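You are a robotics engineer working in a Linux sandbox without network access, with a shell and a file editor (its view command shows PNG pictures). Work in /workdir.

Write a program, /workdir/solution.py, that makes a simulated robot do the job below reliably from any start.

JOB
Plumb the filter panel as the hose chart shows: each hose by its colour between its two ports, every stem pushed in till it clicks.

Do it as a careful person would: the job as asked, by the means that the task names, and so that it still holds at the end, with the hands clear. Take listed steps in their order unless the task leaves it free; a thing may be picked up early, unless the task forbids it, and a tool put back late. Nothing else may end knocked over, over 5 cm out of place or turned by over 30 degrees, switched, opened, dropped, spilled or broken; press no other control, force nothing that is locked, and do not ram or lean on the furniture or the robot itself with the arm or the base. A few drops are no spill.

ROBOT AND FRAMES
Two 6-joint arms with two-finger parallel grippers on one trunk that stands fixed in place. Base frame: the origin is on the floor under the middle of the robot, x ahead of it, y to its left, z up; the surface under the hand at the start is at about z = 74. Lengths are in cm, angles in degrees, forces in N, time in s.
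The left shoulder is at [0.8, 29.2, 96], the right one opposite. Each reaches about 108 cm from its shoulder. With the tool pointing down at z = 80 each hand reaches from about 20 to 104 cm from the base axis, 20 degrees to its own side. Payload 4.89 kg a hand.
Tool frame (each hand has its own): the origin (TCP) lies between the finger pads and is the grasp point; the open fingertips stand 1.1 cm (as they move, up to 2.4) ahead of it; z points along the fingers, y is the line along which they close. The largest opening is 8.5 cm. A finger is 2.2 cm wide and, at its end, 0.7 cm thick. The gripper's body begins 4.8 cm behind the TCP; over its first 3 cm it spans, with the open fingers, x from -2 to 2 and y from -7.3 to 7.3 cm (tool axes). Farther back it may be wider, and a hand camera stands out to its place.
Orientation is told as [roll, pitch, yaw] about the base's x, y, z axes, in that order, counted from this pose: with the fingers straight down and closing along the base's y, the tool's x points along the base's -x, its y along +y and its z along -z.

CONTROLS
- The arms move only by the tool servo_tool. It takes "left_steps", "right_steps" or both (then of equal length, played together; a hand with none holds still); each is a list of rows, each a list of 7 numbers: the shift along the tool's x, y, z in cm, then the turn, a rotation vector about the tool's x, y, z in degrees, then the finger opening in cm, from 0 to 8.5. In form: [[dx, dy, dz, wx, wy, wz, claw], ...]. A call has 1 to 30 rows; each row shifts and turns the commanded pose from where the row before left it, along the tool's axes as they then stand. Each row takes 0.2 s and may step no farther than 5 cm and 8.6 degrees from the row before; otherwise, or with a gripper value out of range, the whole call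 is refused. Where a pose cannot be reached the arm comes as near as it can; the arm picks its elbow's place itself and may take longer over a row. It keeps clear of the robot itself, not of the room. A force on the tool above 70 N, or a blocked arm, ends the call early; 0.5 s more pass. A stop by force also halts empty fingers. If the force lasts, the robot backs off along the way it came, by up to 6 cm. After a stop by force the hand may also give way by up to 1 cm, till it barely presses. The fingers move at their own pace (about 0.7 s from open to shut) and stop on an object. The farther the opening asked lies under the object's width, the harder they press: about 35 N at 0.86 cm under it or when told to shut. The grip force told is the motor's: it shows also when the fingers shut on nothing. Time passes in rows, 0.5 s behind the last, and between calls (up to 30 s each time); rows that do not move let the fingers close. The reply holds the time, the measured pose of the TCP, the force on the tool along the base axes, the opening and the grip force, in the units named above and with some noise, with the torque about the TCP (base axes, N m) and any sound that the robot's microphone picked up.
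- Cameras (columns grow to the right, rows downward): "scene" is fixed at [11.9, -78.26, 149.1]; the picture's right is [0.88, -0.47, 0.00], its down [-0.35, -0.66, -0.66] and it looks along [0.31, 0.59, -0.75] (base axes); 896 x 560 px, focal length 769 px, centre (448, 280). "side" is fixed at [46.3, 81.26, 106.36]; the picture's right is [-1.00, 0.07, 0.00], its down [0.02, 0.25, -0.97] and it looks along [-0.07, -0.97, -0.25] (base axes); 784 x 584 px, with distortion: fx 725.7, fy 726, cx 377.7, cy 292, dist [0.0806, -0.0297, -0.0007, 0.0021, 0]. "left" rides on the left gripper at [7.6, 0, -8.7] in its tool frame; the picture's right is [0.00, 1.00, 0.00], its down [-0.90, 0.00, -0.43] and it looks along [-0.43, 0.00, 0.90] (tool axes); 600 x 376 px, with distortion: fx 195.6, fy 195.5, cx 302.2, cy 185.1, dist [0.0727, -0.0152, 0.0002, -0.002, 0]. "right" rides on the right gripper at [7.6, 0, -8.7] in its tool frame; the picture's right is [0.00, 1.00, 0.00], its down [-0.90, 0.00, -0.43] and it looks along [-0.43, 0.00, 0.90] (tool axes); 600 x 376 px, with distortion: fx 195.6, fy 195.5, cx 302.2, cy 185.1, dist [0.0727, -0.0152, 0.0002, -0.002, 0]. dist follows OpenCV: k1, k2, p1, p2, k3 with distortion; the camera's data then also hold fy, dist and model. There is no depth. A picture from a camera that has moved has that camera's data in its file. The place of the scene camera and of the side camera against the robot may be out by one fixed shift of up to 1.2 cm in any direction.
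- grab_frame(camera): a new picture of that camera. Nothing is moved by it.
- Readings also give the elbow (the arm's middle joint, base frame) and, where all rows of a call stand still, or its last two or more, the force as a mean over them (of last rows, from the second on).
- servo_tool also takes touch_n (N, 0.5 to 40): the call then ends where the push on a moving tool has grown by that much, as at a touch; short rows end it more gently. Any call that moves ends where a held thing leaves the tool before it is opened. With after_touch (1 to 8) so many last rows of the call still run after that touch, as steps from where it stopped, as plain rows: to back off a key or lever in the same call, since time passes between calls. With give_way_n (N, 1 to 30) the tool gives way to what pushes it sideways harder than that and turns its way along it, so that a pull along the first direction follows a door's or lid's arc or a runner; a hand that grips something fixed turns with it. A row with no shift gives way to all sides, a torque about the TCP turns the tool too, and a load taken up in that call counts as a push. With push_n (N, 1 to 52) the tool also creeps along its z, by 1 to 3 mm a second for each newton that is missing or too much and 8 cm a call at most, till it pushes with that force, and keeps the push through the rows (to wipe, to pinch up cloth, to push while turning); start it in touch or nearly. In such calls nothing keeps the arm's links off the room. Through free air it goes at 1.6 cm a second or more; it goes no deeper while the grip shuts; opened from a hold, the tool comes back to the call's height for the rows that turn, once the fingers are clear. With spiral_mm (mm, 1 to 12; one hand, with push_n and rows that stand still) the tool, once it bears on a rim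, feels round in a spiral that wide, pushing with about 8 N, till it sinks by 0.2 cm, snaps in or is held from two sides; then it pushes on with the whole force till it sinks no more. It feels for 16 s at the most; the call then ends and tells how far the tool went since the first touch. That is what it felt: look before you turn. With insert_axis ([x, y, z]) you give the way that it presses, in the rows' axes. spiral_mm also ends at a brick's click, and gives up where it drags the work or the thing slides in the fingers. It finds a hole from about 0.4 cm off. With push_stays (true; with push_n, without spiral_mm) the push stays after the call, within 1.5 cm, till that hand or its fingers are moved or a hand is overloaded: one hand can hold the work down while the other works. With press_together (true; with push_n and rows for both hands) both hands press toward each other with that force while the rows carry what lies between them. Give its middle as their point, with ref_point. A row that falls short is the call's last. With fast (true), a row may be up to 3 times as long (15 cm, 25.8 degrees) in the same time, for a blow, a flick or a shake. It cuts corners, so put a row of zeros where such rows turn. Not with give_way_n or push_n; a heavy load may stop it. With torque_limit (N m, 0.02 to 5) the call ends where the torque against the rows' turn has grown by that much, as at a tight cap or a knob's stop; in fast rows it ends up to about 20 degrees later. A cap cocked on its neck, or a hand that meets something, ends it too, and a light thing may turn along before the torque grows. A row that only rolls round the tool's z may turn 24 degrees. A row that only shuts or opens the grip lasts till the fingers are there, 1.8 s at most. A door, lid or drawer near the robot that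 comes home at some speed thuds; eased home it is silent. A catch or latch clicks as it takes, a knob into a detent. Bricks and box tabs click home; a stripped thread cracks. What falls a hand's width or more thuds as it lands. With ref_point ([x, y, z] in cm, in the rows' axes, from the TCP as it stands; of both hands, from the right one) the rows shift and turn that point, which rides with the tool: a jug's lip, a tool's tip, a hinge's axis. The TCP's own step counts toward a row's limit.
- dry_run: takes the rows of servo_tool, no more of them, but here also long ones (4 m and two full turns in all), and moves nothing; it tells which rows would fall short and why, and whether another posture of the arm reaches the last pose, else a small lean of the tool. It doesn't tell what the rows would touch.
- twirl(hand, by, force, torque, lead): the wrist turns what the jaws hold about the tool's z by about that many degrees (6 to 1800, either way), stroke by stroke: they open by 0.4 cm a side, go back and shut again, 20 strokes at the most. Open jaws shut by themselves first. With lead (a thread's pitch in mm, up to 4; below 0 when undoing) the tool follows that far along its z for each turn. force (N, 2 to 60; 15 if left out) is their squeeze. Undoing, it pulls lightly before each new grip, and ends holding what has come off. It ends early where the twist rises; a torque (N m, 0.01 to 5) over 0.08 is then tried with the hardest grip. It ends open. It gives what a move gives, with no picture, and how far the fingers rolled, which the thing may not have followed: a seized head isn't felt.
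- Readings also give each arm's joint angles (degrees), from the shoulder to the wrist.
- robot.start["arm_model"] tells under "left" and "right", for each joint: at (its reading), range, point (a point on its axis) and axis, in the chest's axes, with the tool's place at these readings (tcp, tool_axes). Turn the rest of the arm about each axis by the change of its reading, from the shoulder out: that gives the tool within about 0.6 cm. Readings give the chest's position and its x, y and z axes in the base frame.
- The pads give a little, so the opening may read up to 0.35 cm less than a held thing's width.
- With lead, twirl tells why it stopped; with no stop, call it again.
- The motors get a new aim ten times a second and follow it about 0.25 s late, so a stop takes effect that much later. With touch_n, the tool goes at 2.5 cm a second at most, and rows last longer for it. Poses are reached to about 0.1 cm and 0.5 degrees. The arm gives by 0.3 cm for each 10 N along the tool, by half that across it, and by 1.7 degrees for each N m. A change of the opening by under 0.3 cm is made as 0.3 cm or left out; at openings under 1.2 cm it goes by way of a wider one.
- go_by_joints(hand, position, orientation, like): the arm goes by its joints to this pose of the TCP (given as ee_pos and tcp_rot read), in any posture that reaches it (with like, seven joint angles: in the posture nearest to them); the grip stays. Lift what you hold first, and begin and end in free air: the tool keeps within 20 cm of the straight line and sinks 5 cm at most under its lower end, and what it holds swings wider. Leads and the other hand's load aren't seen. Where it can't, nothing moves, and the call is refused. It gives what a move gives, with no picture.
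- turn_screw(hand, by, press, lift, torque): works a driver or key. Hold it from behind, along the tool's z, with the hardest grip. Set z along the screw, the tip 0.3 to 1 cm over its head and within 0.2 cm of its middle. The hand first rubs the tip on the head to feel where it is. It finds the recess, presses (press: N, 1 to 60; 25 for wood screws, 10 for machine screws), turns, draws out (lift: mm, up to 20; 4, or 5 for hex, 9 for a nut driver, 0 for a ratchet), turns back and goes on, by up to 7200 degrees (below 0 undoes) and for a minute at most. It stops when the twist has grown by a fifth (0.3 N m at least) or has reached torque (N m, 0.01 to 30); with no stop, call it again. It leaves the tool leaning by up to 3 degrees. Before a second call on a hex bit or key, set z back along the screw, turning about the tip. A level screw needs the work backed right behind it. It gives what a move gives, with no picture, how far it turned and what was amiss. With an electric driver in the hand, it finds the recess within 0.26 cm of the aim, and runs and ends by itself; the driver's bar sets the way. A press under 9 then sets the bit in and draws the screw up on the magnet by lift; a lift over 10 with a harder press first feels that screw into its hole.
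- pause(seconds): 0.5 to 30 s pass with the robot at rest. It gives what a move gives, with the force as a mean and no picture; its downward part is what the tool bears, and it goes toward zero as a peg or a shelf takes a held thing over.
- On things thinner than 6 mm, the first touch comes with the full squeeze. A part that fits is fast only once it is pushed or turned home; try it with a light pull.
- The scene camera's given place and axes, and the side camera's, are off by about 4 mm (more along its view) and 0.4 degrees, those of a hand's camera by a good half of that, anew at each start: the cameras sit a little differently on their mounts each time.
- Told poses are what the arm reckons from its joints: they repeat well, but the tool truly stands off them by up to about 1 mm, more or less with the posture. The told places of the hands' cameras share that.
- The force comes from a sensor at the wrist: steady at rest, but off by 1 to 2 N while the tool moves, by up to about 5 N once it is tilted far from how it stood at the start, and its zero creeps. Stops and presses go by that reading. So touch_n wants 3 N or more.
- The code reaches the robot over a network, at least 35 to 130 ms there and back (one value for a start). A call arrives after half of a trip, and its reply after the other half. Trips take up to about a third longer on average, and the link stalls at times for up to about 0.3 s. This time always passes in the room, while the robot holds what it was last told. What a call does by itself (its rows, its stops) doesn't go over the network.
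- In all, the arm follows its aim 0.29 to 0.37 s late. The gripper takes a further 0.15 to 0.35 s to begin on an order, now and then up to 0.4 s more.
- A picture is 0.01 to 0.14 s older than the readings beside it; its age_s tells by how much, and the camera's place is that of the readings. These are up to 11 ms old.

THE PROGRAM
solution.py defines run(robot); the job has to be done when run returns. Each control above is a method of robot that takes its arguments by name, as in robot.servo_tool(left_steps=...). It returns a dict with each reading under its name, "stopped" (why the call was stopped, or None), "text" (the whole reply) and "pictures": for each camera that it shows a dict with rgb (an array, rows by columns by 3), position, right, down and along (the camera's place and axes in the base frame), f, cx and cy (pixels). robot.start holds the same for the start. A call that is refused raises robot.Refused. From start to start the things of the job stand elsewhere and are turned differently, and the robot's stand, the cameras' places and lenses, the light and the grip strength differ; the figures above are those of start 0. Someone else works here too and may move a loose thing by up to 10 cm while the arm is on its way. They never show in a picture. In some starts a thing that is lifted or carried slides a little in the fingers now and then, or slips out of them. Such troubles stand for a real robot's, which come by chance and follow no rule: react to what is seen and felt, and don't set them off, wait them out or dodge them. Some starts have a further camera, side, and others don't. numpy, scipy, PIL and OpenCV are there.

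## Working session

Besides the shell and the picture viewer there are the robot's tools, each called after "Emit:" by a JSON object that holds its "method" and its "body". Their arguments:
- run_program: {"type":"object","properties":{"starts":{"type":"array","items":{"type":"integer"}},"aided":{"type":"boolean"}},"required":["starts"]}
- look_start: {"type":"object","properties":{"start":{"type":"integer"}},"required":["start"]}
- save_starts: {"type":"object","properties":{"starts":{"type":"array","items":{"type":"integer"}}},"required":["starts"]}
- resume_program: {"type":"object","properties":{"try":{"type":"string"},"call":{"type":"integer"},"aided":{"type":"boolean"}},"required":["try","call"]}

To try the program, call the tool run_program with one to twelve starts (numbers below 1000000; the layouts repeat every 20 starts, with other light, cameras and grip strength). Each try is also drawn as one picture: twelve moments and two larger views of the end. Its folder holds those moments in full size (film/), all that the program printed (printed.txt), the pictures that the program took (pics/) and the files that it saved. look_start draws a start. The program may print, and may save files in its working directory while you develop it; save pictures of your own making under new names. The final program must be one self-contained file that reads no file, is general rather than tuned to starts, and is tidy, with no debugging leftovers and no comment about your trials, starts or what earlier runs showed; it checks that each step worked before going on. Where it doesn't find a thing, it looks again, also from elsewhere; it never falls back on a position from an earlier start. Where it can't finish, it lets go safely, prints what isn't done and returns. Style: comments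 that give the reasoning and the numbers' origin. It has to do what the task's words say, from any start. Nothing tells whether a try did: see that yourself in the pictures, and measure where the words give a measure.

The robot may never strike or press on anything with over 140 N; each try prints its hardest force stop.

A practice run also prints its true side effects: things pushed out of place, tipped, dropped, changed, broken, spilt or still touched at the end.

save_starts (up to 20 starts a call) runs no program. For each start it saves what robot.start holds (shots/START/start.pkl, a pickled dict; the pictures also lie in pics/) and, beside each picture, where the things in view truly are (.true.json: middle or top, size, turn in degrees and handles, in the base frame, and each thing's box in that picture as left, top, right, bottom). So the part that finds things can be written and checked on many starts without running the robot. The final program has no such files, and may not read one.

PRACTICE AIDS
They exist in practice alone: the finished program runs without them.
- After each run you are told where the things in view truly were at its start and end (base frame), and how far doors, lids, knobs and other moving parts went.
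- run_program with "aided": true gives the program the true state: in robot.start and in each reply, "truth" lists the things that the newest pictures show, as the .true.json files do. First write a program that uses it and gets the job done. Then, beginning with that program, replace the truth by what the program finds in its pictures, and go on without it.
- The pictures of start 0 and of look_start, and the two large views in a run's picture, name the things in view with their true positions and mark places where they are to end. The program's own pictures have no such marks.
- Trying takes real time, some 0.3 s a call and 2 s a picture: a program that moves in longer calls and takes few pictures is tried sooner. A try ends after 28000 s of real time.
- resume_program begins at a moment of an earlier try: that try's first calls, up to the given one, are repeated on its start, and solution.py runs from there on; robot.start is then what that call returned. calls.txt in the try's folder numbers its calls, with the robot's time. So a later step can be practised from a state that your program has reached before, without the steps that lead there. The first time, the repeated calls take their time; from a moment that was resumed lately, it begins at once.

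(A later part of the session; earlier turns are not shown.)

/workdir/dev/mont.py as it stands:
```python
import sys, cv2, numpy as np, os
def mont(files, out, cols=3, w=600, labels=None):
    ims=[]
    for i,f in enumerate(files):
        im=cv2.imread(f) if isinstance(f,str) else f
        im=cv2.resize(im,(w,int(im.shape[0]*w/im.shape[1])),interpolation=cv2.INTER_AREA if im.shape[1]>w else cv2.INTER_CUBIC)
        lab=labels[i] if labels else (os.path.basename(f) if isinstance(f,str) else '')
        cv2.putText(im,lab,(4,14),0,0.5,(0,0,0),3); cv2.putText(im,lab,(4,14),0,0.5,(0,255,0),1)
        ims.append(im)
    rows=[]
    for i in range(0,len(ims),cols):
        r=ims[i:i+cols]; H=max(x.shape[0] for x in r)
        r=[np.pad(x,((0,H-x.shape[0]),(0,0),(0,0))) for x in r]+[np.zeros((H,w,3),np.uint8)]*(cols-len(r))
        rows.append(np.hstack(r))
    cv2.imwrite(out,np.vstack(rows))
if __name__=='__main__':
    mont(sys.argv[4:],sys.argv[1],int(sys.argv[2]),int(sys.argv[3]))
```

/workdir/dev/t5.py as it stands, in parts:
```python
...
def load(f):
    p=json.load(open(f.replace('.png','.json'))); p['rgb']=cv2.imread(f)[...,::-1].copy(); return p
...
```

View /workdir/start0/pics/000_scene.png

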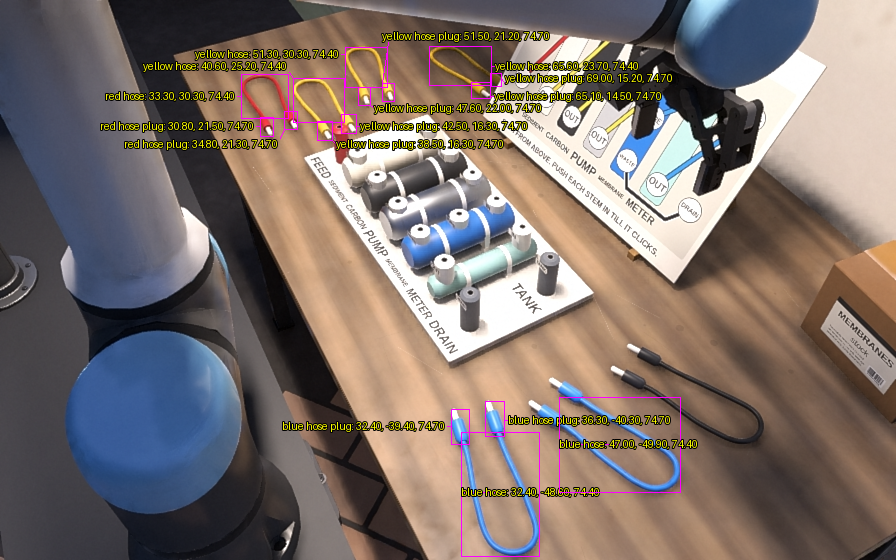

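```bash
cd /workdir; ls v; ls runs/008_start0 runs/008_start0/pics; cat runs/008_start0/printed.txt | cut -c1-260; python3 -c "
import pickle
d=pickle.load(open('shots/0/start.pkl','rb'))
print(d.keys()); print(d['arm_model']); print(d['text'])
"; cat shots/0/pics/*left.true.json | head -c 2500
```

```text
a.png
m0.png
m1.png
m2.png
m3.png
m4.png
runs/008_start0:
calls.txt
film
film.png
pics
printed.txt
solution.py

runs/008_start0/pics:
037_left.json
037_left.png
038_side.json
038_side.png
041_left.json
041_left.png
042_side.json
042_side.png
044_left.json
044_left.png
045_side.json
045_side.png
047_left.json
047_left.png
050_side.json
050_side.png
051_scene.json
051_scene.png
053_side.json
053_side.png
054_scene.json
054_scene.png
055_left.json
055_left.png
058_left.json
058_left.png
062_side.json
062_side.png
063_scene.json
063_scene.png
064_left.json
064_left.png
right n=11 t=37.1 real=3.1 pos=[45.17, -44.97, 104.95] rot=[0.1, 0.3, 0.1] F=[-0.4, 0.1, -0.2] w=8.53 g=0.0 stop=None 
left n=1 t=39.2 real=1.6 pos=[38.53, 0.26, 84.0] rot=[-0.2, -33.4, 90.0] F=[-0.7, -1.0, 1.1] w=3.0 g=0.0 stop=None 
left n=5 t=41.0 real=1.3 pos=[38.38, -6.72, 87.58] rot=[-0.2, -33.4, 90.0] F=[-0.9, -0.1, 1.0] w=3.0 g=0.1 stop=None 
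pic left real=0.6
pic side real=1.0
[([35.5, 2.0, 79.9], -87.0, 11), ([38.5, 1.9, 81.7], -88.0, 1)]
left n=12 t=44.6 real=1.4 pos=[28.58, 1.95, 86.06] rot=[-0.2, -44.0, 0.2] F=[-0.7, 0.3, 1.8] w=3.0 g=0.0 stop=None 
pic left real=1.0
pic side real=0.8
[([35.5, 2.0, 79.9], -87.0, 11), ([38.5, 1.9, 81.7], -88.0, 1)]
[ 0.18581685 -0.007      -0.98273552] [ 0.18666065  0.         -0.98242445]
left n=5 t=46.7 real=1.1 pos=[33.44, 2.01, 81.77] rot=[-0.3, -43.9, 0.3] F=[-0.7, 0.8, 2.0] w=3.0 g=0.0 stop=None 
pic left real=0.6
pic side real=0.8
[([35.5, 2.0, 79.9], -87.0, 11), ([38.5, 1.9, 81.7], -88.0, 1)]
left n=1 t=48.7 real=1.3 pos=[33.44, 2.02, 81.77] rot=[-0.3, -43.9, 0.3] F=[-0.5, 0.9, 2.3] w=1.43 g=34.8 stop=None 
pic left real=0.6
[([35.6, 2.0, 79.9], -87.0, 12), ([38.5, 1.9, 81.7], -88.0, 1)]
left n=9 t=51.4 real=3.3 pos=[36.19, -5.36, 87.57] rot=[0.1, -33.0, 45.0] F=[-0.6, 0.7, 1.0] w=1.43 g=34.2 stop=None 
pic side real=1.1
pic scene real=0.7
left n=10 t=54.6 real=3.5 pos=[49.95, -5.18, 86.14] rot=[-0.1, -32.9, 89.8] F=[-1.6, -0.6, 1.0] w=1.43 g=34.9 stop=None 
pic side real=1.0
pic scene real=0.7
pic left real=0.6
[([50.0, -3.5, 83.9], 2.0, 1), ([38.5, 1.9, 81.7], -88.0, 1)] [49.95732134 -3.4996214  81.28      ]
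left n=3 t=60.3 real=6.4 pos=[49.95, -5.26, 83.77] rot=[-0.6, -33.5, 90.0] F=[-0.3, -1.2, 2.9] w=1.43 g=34.8 stop=stopped in row 3 (left hand): it sank and bears again, or is held from two sides; the commanded pose is now the measured one snap
eft tool went since the first touch: [-0.01, 0.0, -1.3]
chest position: [0.01, -0.01, 96.02]
chest axes: [[1.0, 0.0, 0.0001], [0.0, 1.0, 0.0], [-0.0001, 0.0, 1.0]]
heard: snap
stopped in row 3 (left hand): it sank and bears again, or is held from two sides; the commanded pose is now the measured one
pic left real=0.8
[([50.0, -3.5, 81.7], 2.0, 0), ([38.6, 1.9, 81.7], -87.0, 1)] [49.95732134 -3.4996214  81.28      ]
left n=1 t=61.9 real=1.0 pos=[49.95, -5.26, 83.77] rot=[-0.6, -33.5, 90.0] F=[-0.9, -0.6, 1.0] w=3.0 g=0.0 stop=None 
left n=14 t=65.5 real=1.4 pos=[50.03, -15.3, 103.72] rot=[-0.6, -33.4, 90.0] F=[-0.7, -0.4, 1.0] w=3.0 g=0.2 stop=None 
pic side real=1.0
pic scene real=0.6
pic left real=0.5
[([50.0, -3.5, 81.7], 2.0, 0), ([38.6, 1.9, 81.7], -87.0, 1)] [49.95732134 -3.4996214  81.28      ]
dict_keys(['stopped', 'text', 't', 'left_ee_pos', 'left_tcp_rot', 'left_ft_force', 'left_ft_torque', 'left_grip_width', 'left_gripper_force', 'left_joint angles', 'left_elbow', 'right_ee_pos', 'right_tcp_rot', 'right_ft_force', 'right_ft_torque', 'right_grip_width', 'right_gripper_force', 'right_joint angles', 'right_elbow', 'chest position', 'chest axes', 'pictures', 'arm_model'])
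{'left': {'at': [22.03, 13.55, 0.0, 83.48, 97.03, 89.98, 22.06], 'range': [[-170.0, 170.0], [-95.0, 112.0], [0.0, 0.0], [2.0, 164.0], [-66.0, 273.0], [-170.0, 170.0], [-175.0, 175.0]], 'point': [[6.0, 42.0, 0.0], [0.82, 29.21, 0.0], [0.82, 29.21, 0.0], [14.97, 37.61, 41.32], [51.04, 23.02, 36.52], [46.27, 11.25, 36.52], [55.54, 7.49, 26.52]], 'axis': [[0.0, 0.0, -1.0], [0.3751, 0.927, 0.0], [0.0, 0.0, 0.0], [0.3751, 0.927, 0.0], [-0.3751, -0.927, 0.0], [0.927, -0.3751, -0.0001], [0.0002, 0.0003, 1.0]], 'slides': [False, False, False, False, False, False, False], 'tcp': [55.54, 7.49, 12.31], 'tool_axes': [[-1.0, -0.0004, 0.0002], [-0.0004, 1.0, -0.0003], [-0.0002, -0.0003, -1.0]]}, 'right': {'at': [-10.91, 0.58, 0.0, 106.52, 107.15, 90.05, -10.92], 'range': [[-170.0, 170.0], [-95.0, 112.0], [0.0, 0.0], [2.0, 164.0], [-66.0, 273.0], [-170.0, 170.0], [-175.0, 175.0]], 'point': [[6.0, -42.0, 0.0], [8.61, -28.45, 0.0], [8.61, -28.45, 0.0], [6.55, -41.39, 42.5], [43.34, -48.48, 30.97], [45.75, -36.01, 30.97], [55.57, -37.92, 20.98]], 'axis': [[0.0, 0.0, 1.0], [0.1892, 0.9819, 0.0], [0.0, 0.0, 0.0], [0.1892, 0.9819, 0.0], [-0.1892, -0.9819, 0.0], [-0.9819, 0.1893, -0.0009], [0.0007, -0.0011, -1.0]], 'slides': [False, False, False, False, False, False, False], 'tcp': [55.58, -37.93, 6.78], 'tool_axes': [[-1.0, -0.0001, -0.0007], [-0.0001, 1.0, -0.0011], [0.0007, -0.0011, -1.0]]}}
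t: 0.0
left_ee_pos: [55.54, 7.5, 108.31]
left_tcp_rot: [0.0, 0.0, 0.0]
left_ft_force: [0.0, 0.0, 0.0]
left_ft_torque: [0.0, 0.0, 0.0]
left_grip_width: 8.53
left_gripper_force: 0.0
left_joint angles: [22.0, 13.6, 0.0, 83.5, 97.0, 90.0, 22.1]
left_elbow: [15.0, 37.6, 137.3]
right_ee_pos: [55.59, -37.9, 102.78]
right_tcp_rot: [-0.1, 0.0, 0.0]
right_ft_force: [0.0, 0.0, 0.0]
right_ft_torque: [0.0, 0.0, 0.0]
right_grip_width: 8.53
right_gripper_force: 0.1
right_joint angles: [-10.9, 0.6, 0.0, 106.5, 107.1, 90.1, -10.9]
right_elbow: [6.61, -41.4, 138.5]
chest position: [0.01, -0.01, 96.02]
chest axes: [[1.0, 0.0004, 0.0], [-0.0004, 1.0, 0.0], [0.0, 0.0, 1.0]]
{"time_s": 0.0, "things": [{"name": "red hose", "centre": [33.3, 30.3, 74.4], "corners": [[30.9, 23.5, 74.7], [34.9, 23.3, 74.7], [35.4, 35.4, 74.3], [31.6, 35.6, 74.3]], "top_z": 74.7, "box": [405, -12, 490, 8]}, {"name": "red hose plug", "centre": [30.8, 21.5, 74.7], "size": [1.4, 1.4, 4.2], "yaw": 4.0, "tilt": 90, "foot_top_z": [74.0, 75.4]}, {"name": "red hose plug", "centre": [34.8, 21.3, 74.7], "size": [1.4, 1.4, 4.2], "yaw": 173.0, "tilt": 90, "foot_top_z": [74.0, 75.4], "box": [378, -9, 407, 1]}, {"name": "yellow hose", "centre": [40.6, 25.2, 74.4], "corners": [[38.7, 30.5, 74.3], [38.5, 18.3, 74.7], [42.5, 18.3, 74.7], [42.5, 30.3, 74.3]], "top_z": 74.7, "box": [365, 17, 446, 62]}, {"name": "yellow hose plug", "centre": [38.5, 16.3, 74.7], "size": [1.4, 1.4, 4.2], "yaw": 5.0, "tilt": 90, "foot_top_z": [74.0, 75.4], "box": [343, 18, 370, 31]}, {"name": "yellow hose plug", "centre": [42.5, 16.3, 74.7], "size": [1.4, 1.4, 4.2], "yaw": 174.0, "tilt": 90, "foot_top_z": [74.0, 75.4], "box": [340, 49, 366, 60]}, {"name": "yellow hose", "centre": [51.3, 30.3, 74.4], "corners": [[48.0, 23.9, 74.7], [51.9, 23.1, 74.7], [54.1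, 35.0, 74.3], [50.4, 35.8, 74.3]], "top_z": 74.7, "box": [382, 86, 453, 127]}, {"name": "yellow hose plug", "centre": [47.6, 22.0, 74.7], "size": [1.4, 1.4, 4.2], "yaw": -5.0, "tilt": 90, "foot_top_z": [74.0, 75.4], "box": [369, 82, 392, 93]}, {"name": "yellow hose plug", "centre": [51.5, 21.2, 74.7], "size": [1.4, 1.4, 4.2], "yaw": 163.0, "tilt": 90, "foot_top_z": [74.0, 75.4], "box": [361, 105, 384, 116]}, {"name": "yellow hose", "centre": [65.6, 23.7, 74.4], "corners": [[62.8, 28.5, 74.3], [64.7, 16.5, 74.7], [68.7, 17.2, 74.7], [66.6, 29.0, 74.3]], "top_z": 74.7, "box": [343, 161, 401, 189]}, {"name": "yellow hose plug", "centre": [65.1, 14.5, 74.7], "size": [1.4, 1.4, 4.2], "yaw": 15.0, "tilt": 90, "foot_top_z": [74.0, 75.4], "box": [324, 170, 343, 177]}, {"name": "yellow hose plug", "centre": [69.0, 15.2, 74.7], "size": [1.4, 1.4, 4.2], "yaw": -176.0, "tilt": 90, "foot_top_z": [74.0, 75.4], "box": [326, 185, 344, 192]}, {"name": "blue hose", "centre": [32.4, -48.6, 74.4], "corners": [[29.5, -53.2, 74.3], [33.2, -54.1, 74.3], [35.9, -42.3, 74.7], [32.0, -41.4, 74.7]], "top_z": 74.7}, {"name": "blue hose plug", "centre": [32.4, -39.4, 74.7], "size": [1.4, 1.4, 4.2], "yaw": 7.0, "tilt": 90, "foot_top_z": [74.0, 75.4]}, {"name": "blue hose plug", "centre": [36.3, -40.3, 74.7], "size": [1.4, 1.4, 4.2], "yaw": 139.0, "tilt": 90, "foot_t
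```

```bash
cd /workdir; python3 -c "
import pickle,numpy as np
for i in range(20):
    d=pickle.load(open(f'shots/{i}/start.pkl','rb'))
    print(i,d['left_ee_pos'],d['left_tcp_rot'],d['right_ee_pos'],d['right_tcp_rot'],d['chest position'],list(d['pictures']), d['arm_model']['left']['point'][0])
"; cat dev/t5.py | head -40; cat dev/t4.py | head -40
```

```text
0 [55.54, 7.5, 108.31] [0.0, 0.0, 0.0] [55.59, -37.9, 102.78] [-0.1, 0.0, 0.0] [0.01, -0.01, 96.02] ['scene', 'right', 'left', 'side'] [6.0, 42.0, 0.0]
1 [54.05, 14.79, 105.62] [-0.1, 0.0, 0.0] [60.1, -25.61, 103.41] [0.0, 0.0, 0.0] [0.01, 0.0, 96.0] ['scene', 'right', 'left', 'side'] [6.0, 42.0, 0.0]
2 [55.47, 7.63, 105.46] [0.0, 0.0, -0.1] [68.16, -38.44, 104.58] [0.0, 0.1, 0.0] [-0.01, -0.0, 96.02] ['scene', 'right', 'left', 'side'] [6.0, 42.0, 0.0]
3 [53.58, 16.55, 103.3] [0.0, -0.1, 0.0] [60.18, -31.09, 106.42] [0.0, 0.0, 0.1] [-0.01, -0.01, 96.01] ['scene', 'right', 'left', 'side'] [6.0, 42.0, 0.0]
4 [65.62, 24.29, 102.14] [0.0, 0.0, 0.1] [58.91, -30.83, 100.9] [0.0, 0.0, 0.1] [0.02, 0.0, 96.01] ['scene', 'right', 'left', 'side'] [6.0, 42.0, 0.0]
5 [54.78, 11.73, 99.78] [-0.3, 0.0, 0.1] [67.22, -40.65, 102.18] [0.0, 0.0, 0.0] [-0.01, -0.01, 95.98] ['scene', 'right', 'left', 'side'] [6.0, 42.0, 0.0]
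6 [52.77, 19.07, 108.62] [0.0, -0.2, -0.1] [64.17, -28.68, 100.28] [0.0, -0.1, 0.1] [-0.0, -0.01, 96.0] ['scene', 'right', 'left', 'side'] [6.0, 42.0, 0.0]
7 [63.72, 47.67, 103.61] [0.0, 0.0, 0.0] [63.4, -15.13, 103.97] [0.0, 0.0, 0.0] [0.01, -0.0, 96.01] ['scene', 'right', 'left', 'side'] [6.0, 42.0, 0.0]
8 [50.89, 23.53, 108.46] [0.0, 0.0, 0.0] [63.24, -22.88, 105.75] [0.1, 0.0, 0.1] [-0.01, -0.01, 96.0] ['scene', 'right', 'left', 'side'] [6.0, 42.0, 0.0]
9 [56.46, 29.59, 101.89] [0.0, 0.0, 0.0] [57.53, -21.94, 106.96] [0.0, 0.0, 0.0] [-0.01, -0.01, 95.99] ['scene', 'right', 'left', 'side'] [6.0, 42.0, 0.0]
10 [54.2, 14.21, 100.85] [0.0, -0.1, -0.1] [68.36, -38.46, 107.47] [0.0, 0.0, 0.0] [0.01, 0.02, 95.98] ['scene', 'right', 'left', 'side'] [6.0, 42.0, 0.0]
11 [56.02, 36.4, 103.12] [0.0, 0.1, 0.0] [54.09, -14.76, 103.08] [-0.1, 0.1, 0.0] [0.02, -0.0, 96.01] ['scene', 'right', 'left', 'side'] [6.0, 42.0, 0.0]
12 [55.0, 11.05, 107.76] [0.0, -0.1, 0.1] [55.19, -29.12, 104.77] [0.0, 0.1, 0.0] [0.01, -0.0, 96.01] ['scene', 'right', 'left', 'side'] [6.0, 42.0, 0.0]
13 [60.34, 19.17, 101.18] [0.0, 0.0, 0.0] [59.86, -22.2, 100.59] [0.0, 0.0, 0.0] [0.0, -0.0, 95.98] ['scene', 'right', 'left', 'side'] [6.0, 42.0, 0.0]
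14 [55.69, 6.11, 109.11] [0.0, 0.0, 0.0] [64.74, -39.3, 105.96] [0.0, 0.1, -0.1] [0.0, 0.0, 95.99] ['scene', 'right', 'left', 'side'] [6.0, 42.0, 0.0]
15 [58.3, 24.84, 102.58] [0.1, 0.1, -0.1] [52.17, -20.53, 104.38] [0.0, 0.0, 0.0] [0.03, 0.01, 95.99] ['scene', 'right', 'left', 'side'] [6.0, 42.0, 0.0]
16 [53.07, 18.13, 107.69] [0.0, 0.0, 0.0] [58.18, -18.72, 110.58] [0.0, -0.1, 0.0] [-0.01, -0.02, 96.0] ['scene', 'right', 'left', 'side'] [6.0, 42.0, 0.0]
17 [53.79, 15.79, 106.66] [0.0, 0.0, 0.0] [53.83, -27.19, 99.67] [0.0, 0.0, 0.0] [-0.01, -0.02, 96.01] ['scene', 'right', 'left', 'side'] [6.0, 42.0, 0.0]
18 [69.76, 31.3, 102.8] [0.0, 0.0, 0.0] [66.31, -30.82, 110.18] [0.0, 0.0, 0.1] [0.02, 0.0, 96.0] ['scene', 'right', 'left', 'side'] [6.0, 42.0, 0.0]
19 [60.17, 34.97, 106.09] [0.0, -0.1, 0.1] [65.44, -17.63, 102.19] [0.0, -0.1, 0.0] [-0.01, 0.01, 95.99] ['scene', 'right', 'left', 'side'] [6.0, 42.0, 0.0]
from pan0 import *
import pickle
x=np.load('cal0.npy'); pose=x[12:]; Rz=rz(pose[3])
def plane(v,o,e1,e2,r1,r2,res):
    A,B=np.meshgrid(np.arange(*r1,res),np.arange(r2[1],r2[0],-res)); P=pose[:3]+(np.array(o)+A[...,None]*np.array(e1)+B[...,None]*np.array(e2))@Rz.T
    uv=v.px(P).astype(np.float32); im=cv2.remap(v.rgb,uv[...,0],uv[...,1],cv2.INTER_CUBIC)
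    for a in range(int(np.ceil(r1[0]/2)*2),int(r1[1]),2):
        u=int((a-r1[0])/res); cv2.line(im,(u,0),(u,9999),(0,255,0),1) if a%6==0 else cv2.line(im,(u,0),(u,12),(0,255,0),1)
    for b in range(int(np.ceil(r2[0]/2)*2),int(r2[1]),2):
        u=int((r2[1]-b)/res); cv2.line(im,(0,u),(9999,u),(0,255,0),1) if b==0 else cv2.line(im,(0,u),(20,u),(0,255,0),1)
    return im
S=pickle.load(open('/workdir/runs/004_start0/S.pkl','rb')); v=View(S[7][1],x[:6])
a=plane(v,(0,0,-6.2),(0,-1,0),(1,0,0),(-25,25),(-13,13),0.03)
import json
def load(f):
    p=json.load(open(f.replace('.png','.json'))); p['rgb']=cv2.imread(f)[...,::-1].copy(); return p
v=View(load('/workdir/runs/008_start0/pics/041_left.png'),x[:6])
b=plane(v,(-7.3,0,0),(0,-1,0),(0,0,1),(-25,25),(-9,5),0.03)
cv2.imwrite('/workdir/v/a.png',np.vstack([a,b])[...,::-1])
from pan0 import *
import pickle, time
S=pickle.load(open('/workdir/runs/004_start0/S.pkl','rb'))
for h,p in S[:3]:
    t=time.time(); c=coarse(View(p)); print(c,time.time()-t)
x=calibrate(S,coarse(View(S[0][1]))[1])
np.save('cal0.npy',x)
x=calibrate([S[i] for i in (0,2,5,7,9,12)],coarse(View(S[0][1]))[1])
```

```bash
cd /workdir; python3 dev/mont.py v/a.png 4 480 $(for i in 1 2 3 4 5 6 7 8 9 10 11 12; do ls shots/$i/pics/*scene.png; done)
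```

```text
(no output)
```

View /workdir/v/a.png

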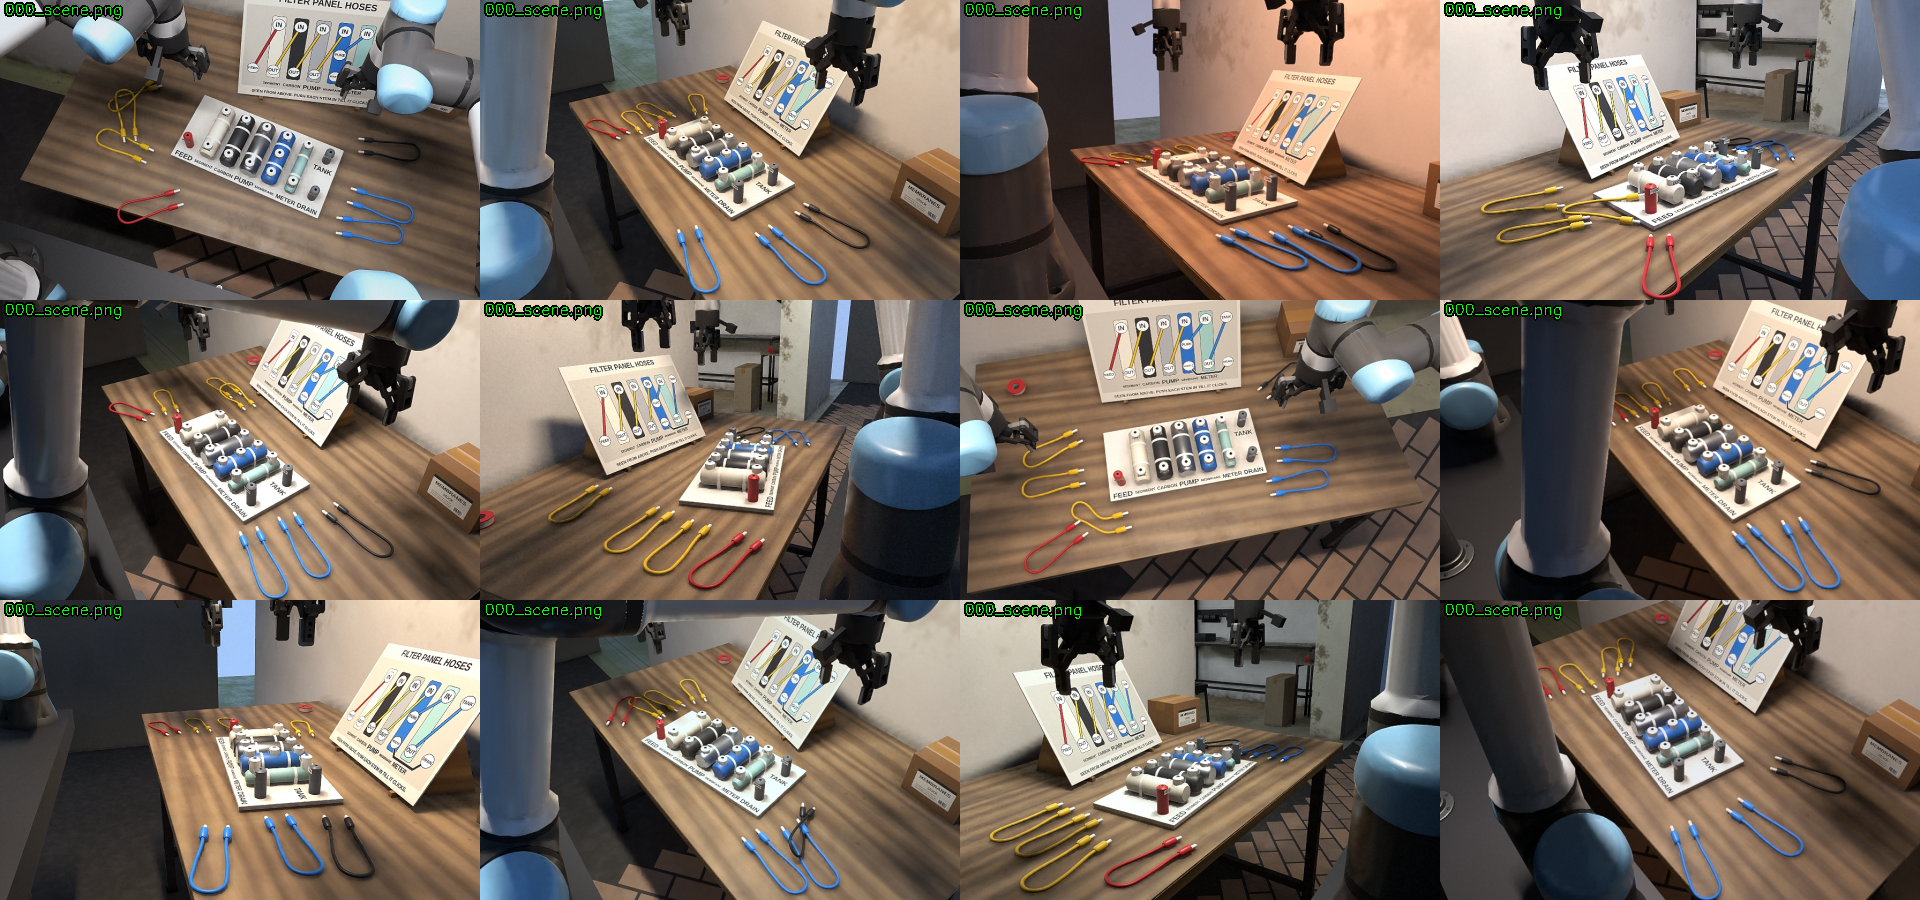

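```bash
mkdir -p /workdir/src; cd /workdir/src
cat > a_head.py <<'EOF'
"""Plumb the filter panel as its hose chart shows.

Each hose is a springy U with a plug at both ends. One plug is taken off the table and clicked into its port. The
other one then hangs beside it; it is found by the hand camera, taken, and clicked into the second port.
Lengths are in cm, angles in degrees, forces in N, all in the robot's base frame unless a comment says otherwise.
"""
import cv2
import numpy as np
from scipy.optimize import least_squares
from scipy.spatial import cKDTree
from scipy.spatial.transform import Rotation

# ---------------------------------------------------------------------------------------------------- the equipment
# Panel frame: origin between the pump's ports at the height of the port tops, x toward the chart, y to the left.
# The sizes of the panel and the hoses are measured in calibrated hand-camera pictures.
PORTS = {'FEED': (-5.6, 18), 'SEDIMENT IN': (5.6, 12), 'SEDIMENT OUT': (-5.6, 12), 'CARBON IN': (5.6, 6),
         'CARBON OUT': (-5.6, 6), 'PUMP IN': (5.6, 0), 'PUMP OUT': (-5.6, 0), 'MEMBRANE IN': (5.6, -6),
         'PURE': (0, -6), 'WASTE': (-5.6, -6), 'METER IN': (5.6, -12), 'METER OUT': (-5.6, -12),
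         'TANK': (5.6, -18), 'DRAIN': (-5.6, -18)}
PORT_GRID = np.array([(x, y, 0) for x, y in PORTS.values()], float)
PORT_HEIGHT = 7.25                      # port tops above the table
PLATE = (10.5, 21.6, 1.0)               # half depth, half width and thickness of the base plate
NOMINAL_TABLE = 74.0                    # from the robot's description; the panel's measured height replaces it

BODY_RADIUS, BODY_LENGTH = 0.7, 2.6     # a plug's coloured body
STEM_RADIUS, STEM_LENGTH = 0.32, 1.6    # its white stem, which goes into the port up to the body
PLUG_LENGTH = BODY_LENGTH + STEM_LENGTH
TUBE_RADIUS, TUBE_LENGTH = 0.3, 27.0

UP = np.array([0., 0., 1.])


class Trouble(Exception):
    """A step did not work out; the text says how."""


# ---------------------------------------------------------------------------------------------------------- geometry
FINGERS_DOWN = np.diag([-1., 1., -1.])


def unit(v):
    v = np.asarray(v, float)
    return v / np.maximum(np.linalg.norm(v, axis=-1, keepdims=True), 1e-12)


def heading(degrees):
    """The level unit vector (or vectors) with this azimuth."""
    a = np.radians(degrees)
    return np.stack([np.cos(a), np.sin(a), np.zeros_like(a)], -1)


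def azimuth(v):
    v = np.asarray(v)
    return np.degrees(np.arctan2(v[..., 1], v[..., 0]))


def wrapped(degrees):
    return (np.asarray(degrees) + 180) % 360 - 180


def angle_between(a, b):
    return np.degrees(np.arccos(np.clip(np.sum(unit(a) * unit(b), -1), -1, 1)))


def about_z(degrees):
    return Rotation.from_euler('z', degrees, degrees=True).as_matrix()


def tool_axes(angles):
    """Roll, pitch and yaw as the robot tells them -> matrix whose columns are the tool's axes."""
    return Rotation.from_euler('xyz', angles, degrees=True).as_matrix() @ FINGERS_DOWN


def tool_angles(axes):
    return Rotation.from_matrix(axes @ FINGERS_DOWN).as_euler('xyz', degrees=True)


def pose_with(point, at, angles):
    """The pose (x, y, z, roll, pitch, yaw) in which this point of the tool frame lies at the given place."""
    return np.r_[at - tool_axes(angles) @ point, angles]


def point_of(pose, point):
    return pose[:3] + np.asarray(point) @ tool_axes(pose[3:]).T


def shifted(pose, by):
    return pose + np.r_[by, 0, 0, 0]


def segment_distance(points, a, b):
    along = np.clip((points - a) @ (b - a) / np.sum((b - a) ** 2), 0, 1)
    return np.linalg.norm(points - a - along[..., None] * (b - a), axis=-1)


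def box_distance(points, low, high):
    gap = np.maximum(np.asarray(low) - points, points - np.asarray(high))
    return np.linalg.norm(np.maximum(gap, 0), axis=-1) + np.minimum(gap.max(-1), 0)

EOF
cat > b_view.py <<'EOF'

# ----------------------------------------------------------------------------------------------------------- cameras
CAMERA = np.array([7.6, 0., -8.7])      # the hand camera's place in the tool frame


class View:
    """One picture with its camera. mount corrects the told place: a shift and a turn in the camera's own axes."""

    def __init__(self, picture, mount=np.zeros(6)):
        self.picture, self.rgb = picture, picture['rgb']
        u, _, vt = np.linalg.svd(np.array([picture['right'], picture['down'], picture['along']], float))
        self.centre = np.array(picture['position'], float) + mount[:3] @ u @ vt
        self.axes = Rotation.from_rotvec(mount[3:]).as_matrix() @ u @ vt
        self.focal = np.array([picture['f'], picture.get('fy', picture['f'])], float)
        self.middle = np.array([picture['cx'], picture['cy']], float)
        self.distortion = np.array(picture.get('dist', np.zeros(5)), float)

    def pixel(self, points):
        """Column and row of each point. What lies far outside the view is held at the picture's outskirts."""
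        q = (np.asarray(points, float) - self.centre) @ self.axes.T
        depth = np.maximum(q[..., 2], 1e-3)
        x, y = np.clip(q[..., 0] / depth, -1.8, 1.8), np.clip(q[..., 1] / depth, -1.2, 1.2)
        k1, k2, p1, p2, k3 = self.distortion
        r2 = x * x + y * y
        gain = 1 + r2 * (k1 + r2 * (k2 + r2 * k3))
        return np.stack([x * gain + 2 * p1 * x * y + p2 * (r2 + 2 * x * x),
                         y * gain + 2 * p2 * x * y + p1 * (r2 + 2 * y * y)], -1) * self.focal + self.middle

    def sample(self, image, points, outside=0.):
        """The image's values where the points appear."""
        pixels = self.pixel(points).astype(np.float32)
        flat = np.pad(pixels.reshape(-1, 2), ((0, -pixels[..., 0].size % 1024), (0, 0))).reshape(-1, 1024, 2)
        values = cv2.remap(image, flat, None, cv2.INTER_LINEAR, borderValue=(outside,) * 4)
        return values.reshape(-1, *image.shape[2:])[:pixels[..., 0].size].reshape(pixels.shape[:-1] + image.shape[2:])


def level_grid(middle, half, step):
    """Points on the level plane through middle; the first index runs along x, the second along y."""
    x, y = (np.arange(-round(h / step), round(h / step) + 1) * step for h in half)
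    return np.stack(np.broadcast_arrays(x[:, None], y[None, :], 0.), -1) + middle


def camera_pose(target, distance, pitch, yaw):
    """The hand pose that shows the target from this distance, 18 degrees above the picture's middle.

    That is the middle of the part of the picture that the fingers leave free."""
    return pose_with(CAMERA + distance * np.array([-0.13, 0., 0.99]), target, [0., pitch, yaw])

EOF
cat > c_arm.py <<'EOF'

# -------------------------------------------------------------------------------------------------------------- arms
class Arm:
    """One arm with its gripper and camera. A pose is x, y, z, roll, pitch, yaw; the yaw is not wrapped, so that it
    tells which way the last joint is wound."""

    def __init__(self, robot, name):
        self.robot, self.name = robot, name
        self.side = 1 if name == 'left' else -1
        self.mount = np.zeros(6)
        self.reading = robot.start
        self.opening = min(8.5, float(self.read('grip_width')))
        self.sounds = ''
        self.yaw = float(self.read('tcp_rot')[2])
        model, chest = robot.start['arm_model'][name], np.array(robot.start['chest axes'], float)
        self.used = [i for i, axis in enumerate(model['axis']) if np.any(axis)]
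        self.joint_axes = unit(np.array(model['axis'])[self.used] @ chest)
        self.joint_points = np.array(model['point'])[self.used] @ chest + robot.start['chest position']
        self.model_joints = np.array(model['at'])[self.used]
        self.model_pose = self.pose
        # The arm keeps its posture if elbow and wrist stay clear of their straight positions.
        self.limits = np.array(model['range'], float)[self.used] + [4, -4]
        self.limits[2, 0], self.limits[4] = 14, (14, 166)

    def read(self, what):
        return np.array(self.reading[f'{self.name}_{what}'], float)

    @property
    def pose(self):
        roll, pitch, yaw = self.read('tcp_rot')
        return np.r_[self.read('ee_pos'), roll, pitch, self.yaw + wrapped(yaw - self.yaw)]

    # ---- kinematics
    def forward(self, joints):
        """For each row of joint angles: TCP, tool axes, and a point on each joint's axis with that axis."""
        turn, shift = np.tile(np.eye(3), (len(joints), 1, 1)), np.zeros((len(joints), 3))
        points, axes = [], []
        for point, axis, angle in zip(self.joint_points, self.joint_axes, np.radians(joints - self.model_joints).T):
            points.append(turn @ point + shift)
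            axes.append(turn @ axis)
            step = Rotation.from_rotvec(axes[-1] * angle[:, None]).as_matrix()
            turn, shift = step @ turn, np.einsum('nij,nj->ni', step, shift - points[-1]) + points[-1]
        return (turn @ self.model_pose[:3] + shift, turn @ tool_axes(self.model_pose[3:]),
                np.stack(points, 1), np.stack(axes, 1))

    def inverse(self, poses):
        """Joint angles for each pose in the arm's usual posture, and whether the arm gets there (damped Newton)."""
        poses = np.atleast_2d(poses)
        goal_axes = tool_axes(poses[:, 3:])
        joints = np.tile(self.model_joints, (len(poses), 1))
        base = self.joint_points[0]
        swing = azimuth(poses[:, :3] - 24 * goal_axes[:, :, 2] - base) - azimuth(self.model_pose[:3] - base)
        joints[:, 0] -= self.side * wrapped(swing)
        joints[:, 5] += self.side * (poses[:, 5] - self.model_pose[5] - wrapped(swing))
        for _ in range(14):
            tcp, axes, points, lines = self.forward(joints)
            error = np.c_[poses[:, :3] - tcp, 30 * Rotation.from_matrix(goal_axes @ axes.transpose(0, 2, 1)).as_rotvec()]
            if np.abs(error).max() < 0.02:
                break
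            jacobian = np.concatenate([np.cross(lines, tcp[:, None] - points), 30 * lines], 2)
            step = np.linalg.solve(jacobian @ jacobian.transpose(0, 2, 1) + np.eye(6), jacobian @ error[..., None])
            joints += np.degrees(step[..., 0] / np.maximum(1, np.abs(step).max(1) / 0.4))
        inside = np.all((joints >= self.limits[:, 0]) & (joints <= self.limits[:, 1]), 1)
        return joints, inside & (np.abs(error).max(1) < 0.1)

    # ---- motion
    @staticmethod
    def between(poses, pivot=np.zeros(3), step=4.5, turn=7.5):
        """The poses of the single rows that lead through the given poses; the pivot goes in straight lines."""
        path = []
        for a, b in zip(poses[:-1], poses[1:]):
            swept = np.linalg.norm(b[3:] - a[3:]) + 0.5 * abs(b[3] - a[3])
            start, end = point_of(a, pivot), point_of(b, pivot)
            length = np.linalg.norm(end - start) + np.radians(swept) * np.linalg.norm(pivot)
            count = int(np.ceil(max(length / step, swept / turn, 1)))
            path += [pose_with(pivot, start + (end - start) * f, a[3:] + (b[3:] - a[3:]) * f)
                     for f in np.arange(1, count + 1) / count]
        return np.array(path)

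    def take_reading(self, reply):
        self.reading = reply
        self.yaw = self.pose[5]
        self.sounds += f" {reply.get('heard') or ''}"
        return reply

    def servo(self, rows, **options):
        rows = [[float(value) for value in row] + [float(self.opening)] for row in rows]
        return self.take_reading(self.robot.servo_tool(**{f'{self.name}_steps': rows}, **options))

    def follow(self, path, **options):
        """Play a path of poses. Returns why the robot stopped early, or None."""
        for first in range(0, len(path), 30):
            poses = np.vstack([self.pose, path[first:first + 30]])
            axes = tool_axes(poses[:, 3:])
            shifts = np.einsum('nji,nj->ni', axes[:-1], np.diff(poses[:, :3], axis=0))
            turns = Rotation.from_matrix(axes[:-1].transpose(0, 2, 1) @ axes[1:]).as_rotvec(degrees=True)
            shifts /= np.maximum(1, np.linalg.norm(shifts, axis=1, keepdims=True) / 4.95)       # the limits of a row
            turns /= np.maximum(1, np.linalg.norm(turns, axis=1, keepdims=True) / 8.55)
            self.yaw = poses[-1, 5]
            stopped = self.servo(np.c_[shifts, turns], **options)['stopped']
            if stopped:
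                return stopped
        return None

    def move(self, *poses, pivot=np.zeros(3), step=4.5, turn=7.5, **options):
        return self.follow(self.between([self.pose, *poses], pivot, step, turn), **options)

    def grip(self, opening):
        """Set the fingers and return the width that they come to."""
        self.opening = opening
        self.servo([np.zeros(6)])
        return float(self.read('grip_width'))

    def look(self):
        return View(self.robot.grab_frame(camera=self.name)['pictures'][self.name], self.mount)

EOF
cat > d_panel.py <<'EOF'

# --------------------------------------------------------------------------------------------------------- the panel
class Panel:
    """The panel's place (x, y, z of its frame's origin, and yaw)."""

    def __init__(self, place):
        self.place = np.array(place, float)
        self.origin, self.yaw, self.axes = self.place[:3], self.place[3], about_z(self.place[3])
        self.table = self.origin[2] - PORT_HEIGHT

    def to_base(self, points):
        return np.asarray(points, float) @ self.axes.T + self.origin

    def to_panel(self, points):
        return (np.asarray(points, float) - self.origin) @ self.axes

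    def port(self, name):
        return self.to_base([*PORTS[name], 0])


def bore_contrast(grey, step):
    """How much darker (log ratio) each spot of a top view is than the darkest part of a ring round it.

    An empty port is a dark bore of 0.33 cm radius in a flat top of 0.7 cm radius."""
    level = cv2.GaussianBlur(np.log(grey + 12), (0, 0), 0.12 / step)
    ring = [cv2.warpAffine(level, np.float32([[1, 0, x], [0, 1, y]]), level.shape[::-1], borderMode=cv2.BORDER_REPLICATE)
            for x, y, _ in heading(np.arange(0., 360, 45)) * 0.68 / step]
    return np.min(ring, 0) - level


def search_panel(view, height):
    """The place where the pattern of the ports fits a picture best, and the mean contrast of the bores there."""
    step = 0.15
    grid = level_grid([58, 0, height], (38, 50), step)
    contrast = np.clip(bore_contrast(view.sample(view.rgb.mean(2, dtype=np.float32), grid), step), 0, 0.4)
    contrast = cv2.GaussianBlur(cv2.dilate(contrast, np.ones((5, 5))), (0, 0), 2)     # allows for the camera's error
    found = []
    for yaw in np.arange(-35., 36):
        offsets = np.round(PORT_GRID @ about_z(yaw).T / step).astype(int)
        score = sum(np.roll(contrast, (-i, -j), (0, 1)) for i, j, _ in offsets) / len(offsets)
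        best = np.unravel_index(score.argmax(), score.shape)
        found.append((score[best], *grid[best], yaw))
    score, *place = max(found)
    return Panel(place), score


def find_bore(view, expected, reach):
    """The pixel of a port's bore within reach of the expected point, or None. Views flatter than 37 degrees and
    the rows that the fingers may cover are not used."""
    column, row = view.pixel(expected)
    if not (8 < column < view.rgb.shape[1] - 8 and 8 < row < 210) or unit(view.centre - expected)[2] < 0.6:
        return None
    step = 0.05
    grid = level_grid(expected, (reach + 1, reach + 1), step)
    grey = view.sample(view.rgb.mean(2, dtype=np.float32), grid)
    contrast = bore_contrast(grey, step) * (np.linalg.norm(grid - expected, axis=-1) < reach)
    darkest = np.unravel_index(contrast.argmax(), contrast.shape)
    if contrast[darkest] < 0.15:
        return None
    middle = grid[darkest]
    for _ in range(3):
        radius = np.linalg.norm(grid - middle, axis=-1)
        rim = np.percentile(grey[(radius > 0.5) & (radius < 0.7)], 20)
        weight = np.clip(0.7 * rim + 0.3 * grey[darkest] - grey, 0, None) * (radius < 0.55)
        if not weight.any():
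            return None
        middle = np.tensordot(weight, grid, 2) / weight.sum()
    return view.pixel(middle)


def fit_panel(pictures, panel, mount, free_mount):
    """Fit the panel's place, and if asked the camera's mount, to the bores seen in one hand's pictures.

    Returns panel, mount, the number of sightings that agree and their rms error in pixels."""
    spread = np.repeat([0.25, np.radians(0.25)], 3) * (1 if free_mount else 1e-3)      # the told mounting errors
    x = np.r_[mount, panel.place]
    for reach in (1.0, 0.6, 0.4):
        ports = Panel(x[6:]).to_base(PORT_GRID)
        seen = [[(i, pixel) for i, port in enumerate(ports) if (pixel := find_bore(View(p, x[:6]), port, reach)) is not None]
                for p in pictures]
        seen = [(p, [i for i, _ in s], np.array([pixel for _, pixel in s])) for p, s in zip(pictures, seen) if s]
        if sum(len(indices) for _, indices, _ in seen) < 3:
            return panel, mount, 0, np.inf

        def errors(x):
            ports = Panel(x[6:]).to_base(PORT_GRID)
            return np.concatenate([View(p, x[:6]).pixel(ports[indices]) - pixels for p, indices, pixels in seen])

        x = least_squares(lambda x: np.r_[errors(x).ravel() / 0.4, (x[:6] - mount) / spread], x, loss='soft_l1',
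                          x_scale=np.r_[spread, 1, 1, 1, 1]).x
    error = np.linalg.norm(errors(x), axis=1)
    good = error < 1.5
    return Panel(x[6:]), x[:6], int(good.sum()), float(np.sqrt(np.sum(error[good] ** 2) / max(good.sum(), 1)))

EOF
cat > /workdir/dev/collect.py <<'EOF'

import pickle, time
def run(robot):
    L, R = Arm(robot, 'left'), Arm(robot, 'right')
    out = dict(start={k: v for k, v in robot.start.items()})
    def go(a, pose):
        j, ok = a.inverse(pose)
        if not ok[0]:
            print('unreachable', a.name, pose.round(0), j.round(0)); return False
        p = a.pose; top = max(p[2], pose[2], 104)
        s = a.move(np.r_[p[:2], top, p[3:]], np.r_[pose[:2], top, pose[3:]], pose)
        e = a.read('joint angles')[a.used] - j[0]
        if s or np.abs(e).max() > 3: print('odd', s, e.round(1), (a.pose - pose).round(2))
        return True
    park = lambda a: go(a, np.array([42, a.side * 58, 112, 0, 0, 0.]))
    park(R)
    go(L, camera_pose(np.array([54, 0, 81.]), 33, 8, 0))
    v = L.look(); out['first'] = v.picture
    panel, score = search_panel(v, 81.25); print('search', panel.place.round(1), round(score, 2))
    for a in (L, R):
        pics = []
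        for yaw, pitch, off in [(-90, 25, 4), (0, 5, 0), (90, 25, -4)][::a.side]:
            if go(a, camera_pose(panel.to_base([0, -off, 0]), 24, pitch if yaw else 5, panel.yaw + yaw)): pics.append(a.look().picture)
        pa, a.mount, n, rms = fit_panel(pics, panel, a.mount, True)
        print(a.name, pa.place.round(2), a.mount[:3].round(2), np.degrees(a.mount[3:]).round(2), n, round(rms, 2))
        out[a.name] = dict(cal=pics, place=pa.place, mount=a.mount, survey=[])
        for x, y, d in [(3, 34, 38), (-8, 34, 28), (10, 34, 28), (0, 41, 26), (0, 28, 26)]:
            if go(a, camera_pose(pa.to_base([x, a.side * y, -7]), d, 8, pa.yaw + 90 * a.side)): out[a.name]['survey'].append(a.look().picture)
        if a is L: park(L)
    pickle.dump(out, open('S.pkl', 'wb'))
EOF
cat > /workdir/build.sh <<'EOF'
#!/bin/bash
# build.sh [extra files]: library (+ main unless extra files are given) -> solution.py
cd /workdir
cat src/[a-y]_*.py > dev/lib.py
if [ $# -gt 0 ]; then cat dev/lib.py "$@" > solution.py; else cat dev/lib.py src/z_*.py > solution.py; fi
python3 -m py_compile solution.py && wc -l solution.py
EOF
chmod +x /workdir/build.sh; cd /workdir; ./build.sh dev/collect.py; cd dev; python3 -c "
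from lib import *
import pickle,time
class Rb: start=pickle.load(open('../shots/0/start.pkl','rb'))
for n in ('left','right'):
    a=Arm(Rb,n)
    t=time.time(); j,ok=a.inverse(np.array([[45,-5,84,0,-33,90],[40,20,76,0,57,90],[40,-40,76,0,57,-90],[33,2,82,0,-44,0],[70,-20,84,0,-33,90],[42,58*a.side,112,0,0,0]],float)); print(j.round(),ok,time.time()-t)
S=pickle.load(open('/workdir/runs/004_start0/S.pkl','rb'))
t=time.time(); p,s=search_panel(View(S[0][1]),81.25); print(p.place,s,time.time()-t)
t=time.time(); r=fit_panel([S[i][1] for i in (0,2,5)],p,np.zeros(6),True); print(r[0].place,r[1:],time.time()-t)
"
```

```text
387 solution.py
[[ 46.  40.  80.  95. 112. 141.]
 [-20.  29. 148. 149.  38.  56.]
 [ 64.  88.  -3.  40. 110. -18.]
 [ 57.  30. 137. 195. 126.  48.]
 [ 42.  83.  -2.  60. 114. 136.]
 [-44. -17. 107.  91.  90. -44.]] [ True  True False  True False  True] 0.004518985748291016
[[ 14.  19. 130. 158.  58. -73.]
 [ 59.  88.   3.  38. 116. -18.]
 [-49.  26. 138. 114.  56.  26.]
 [ 60.  31. 131. 188. 127.  51.]
 [ -4.  35.  97. 129.  57. -95.]
 [-44. -17. 107.  91.  90. -44.]] [ True False  True  True  True  True] 0.0033049583435058594
[44.05 -9.6  81.25  3.  ] 0.26189288 0.17051935195922852
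[44.59046915 -9.81825183 81.33631578  2.63488309] (array([-2.61094271e-01,  2.18219367e-01,  4.65340419e-01,  3.73551170e-03,
        1.19542162e-04,  8.40214155e-04]), 26, 0.20118090416439635) 0.4794437885284424
```

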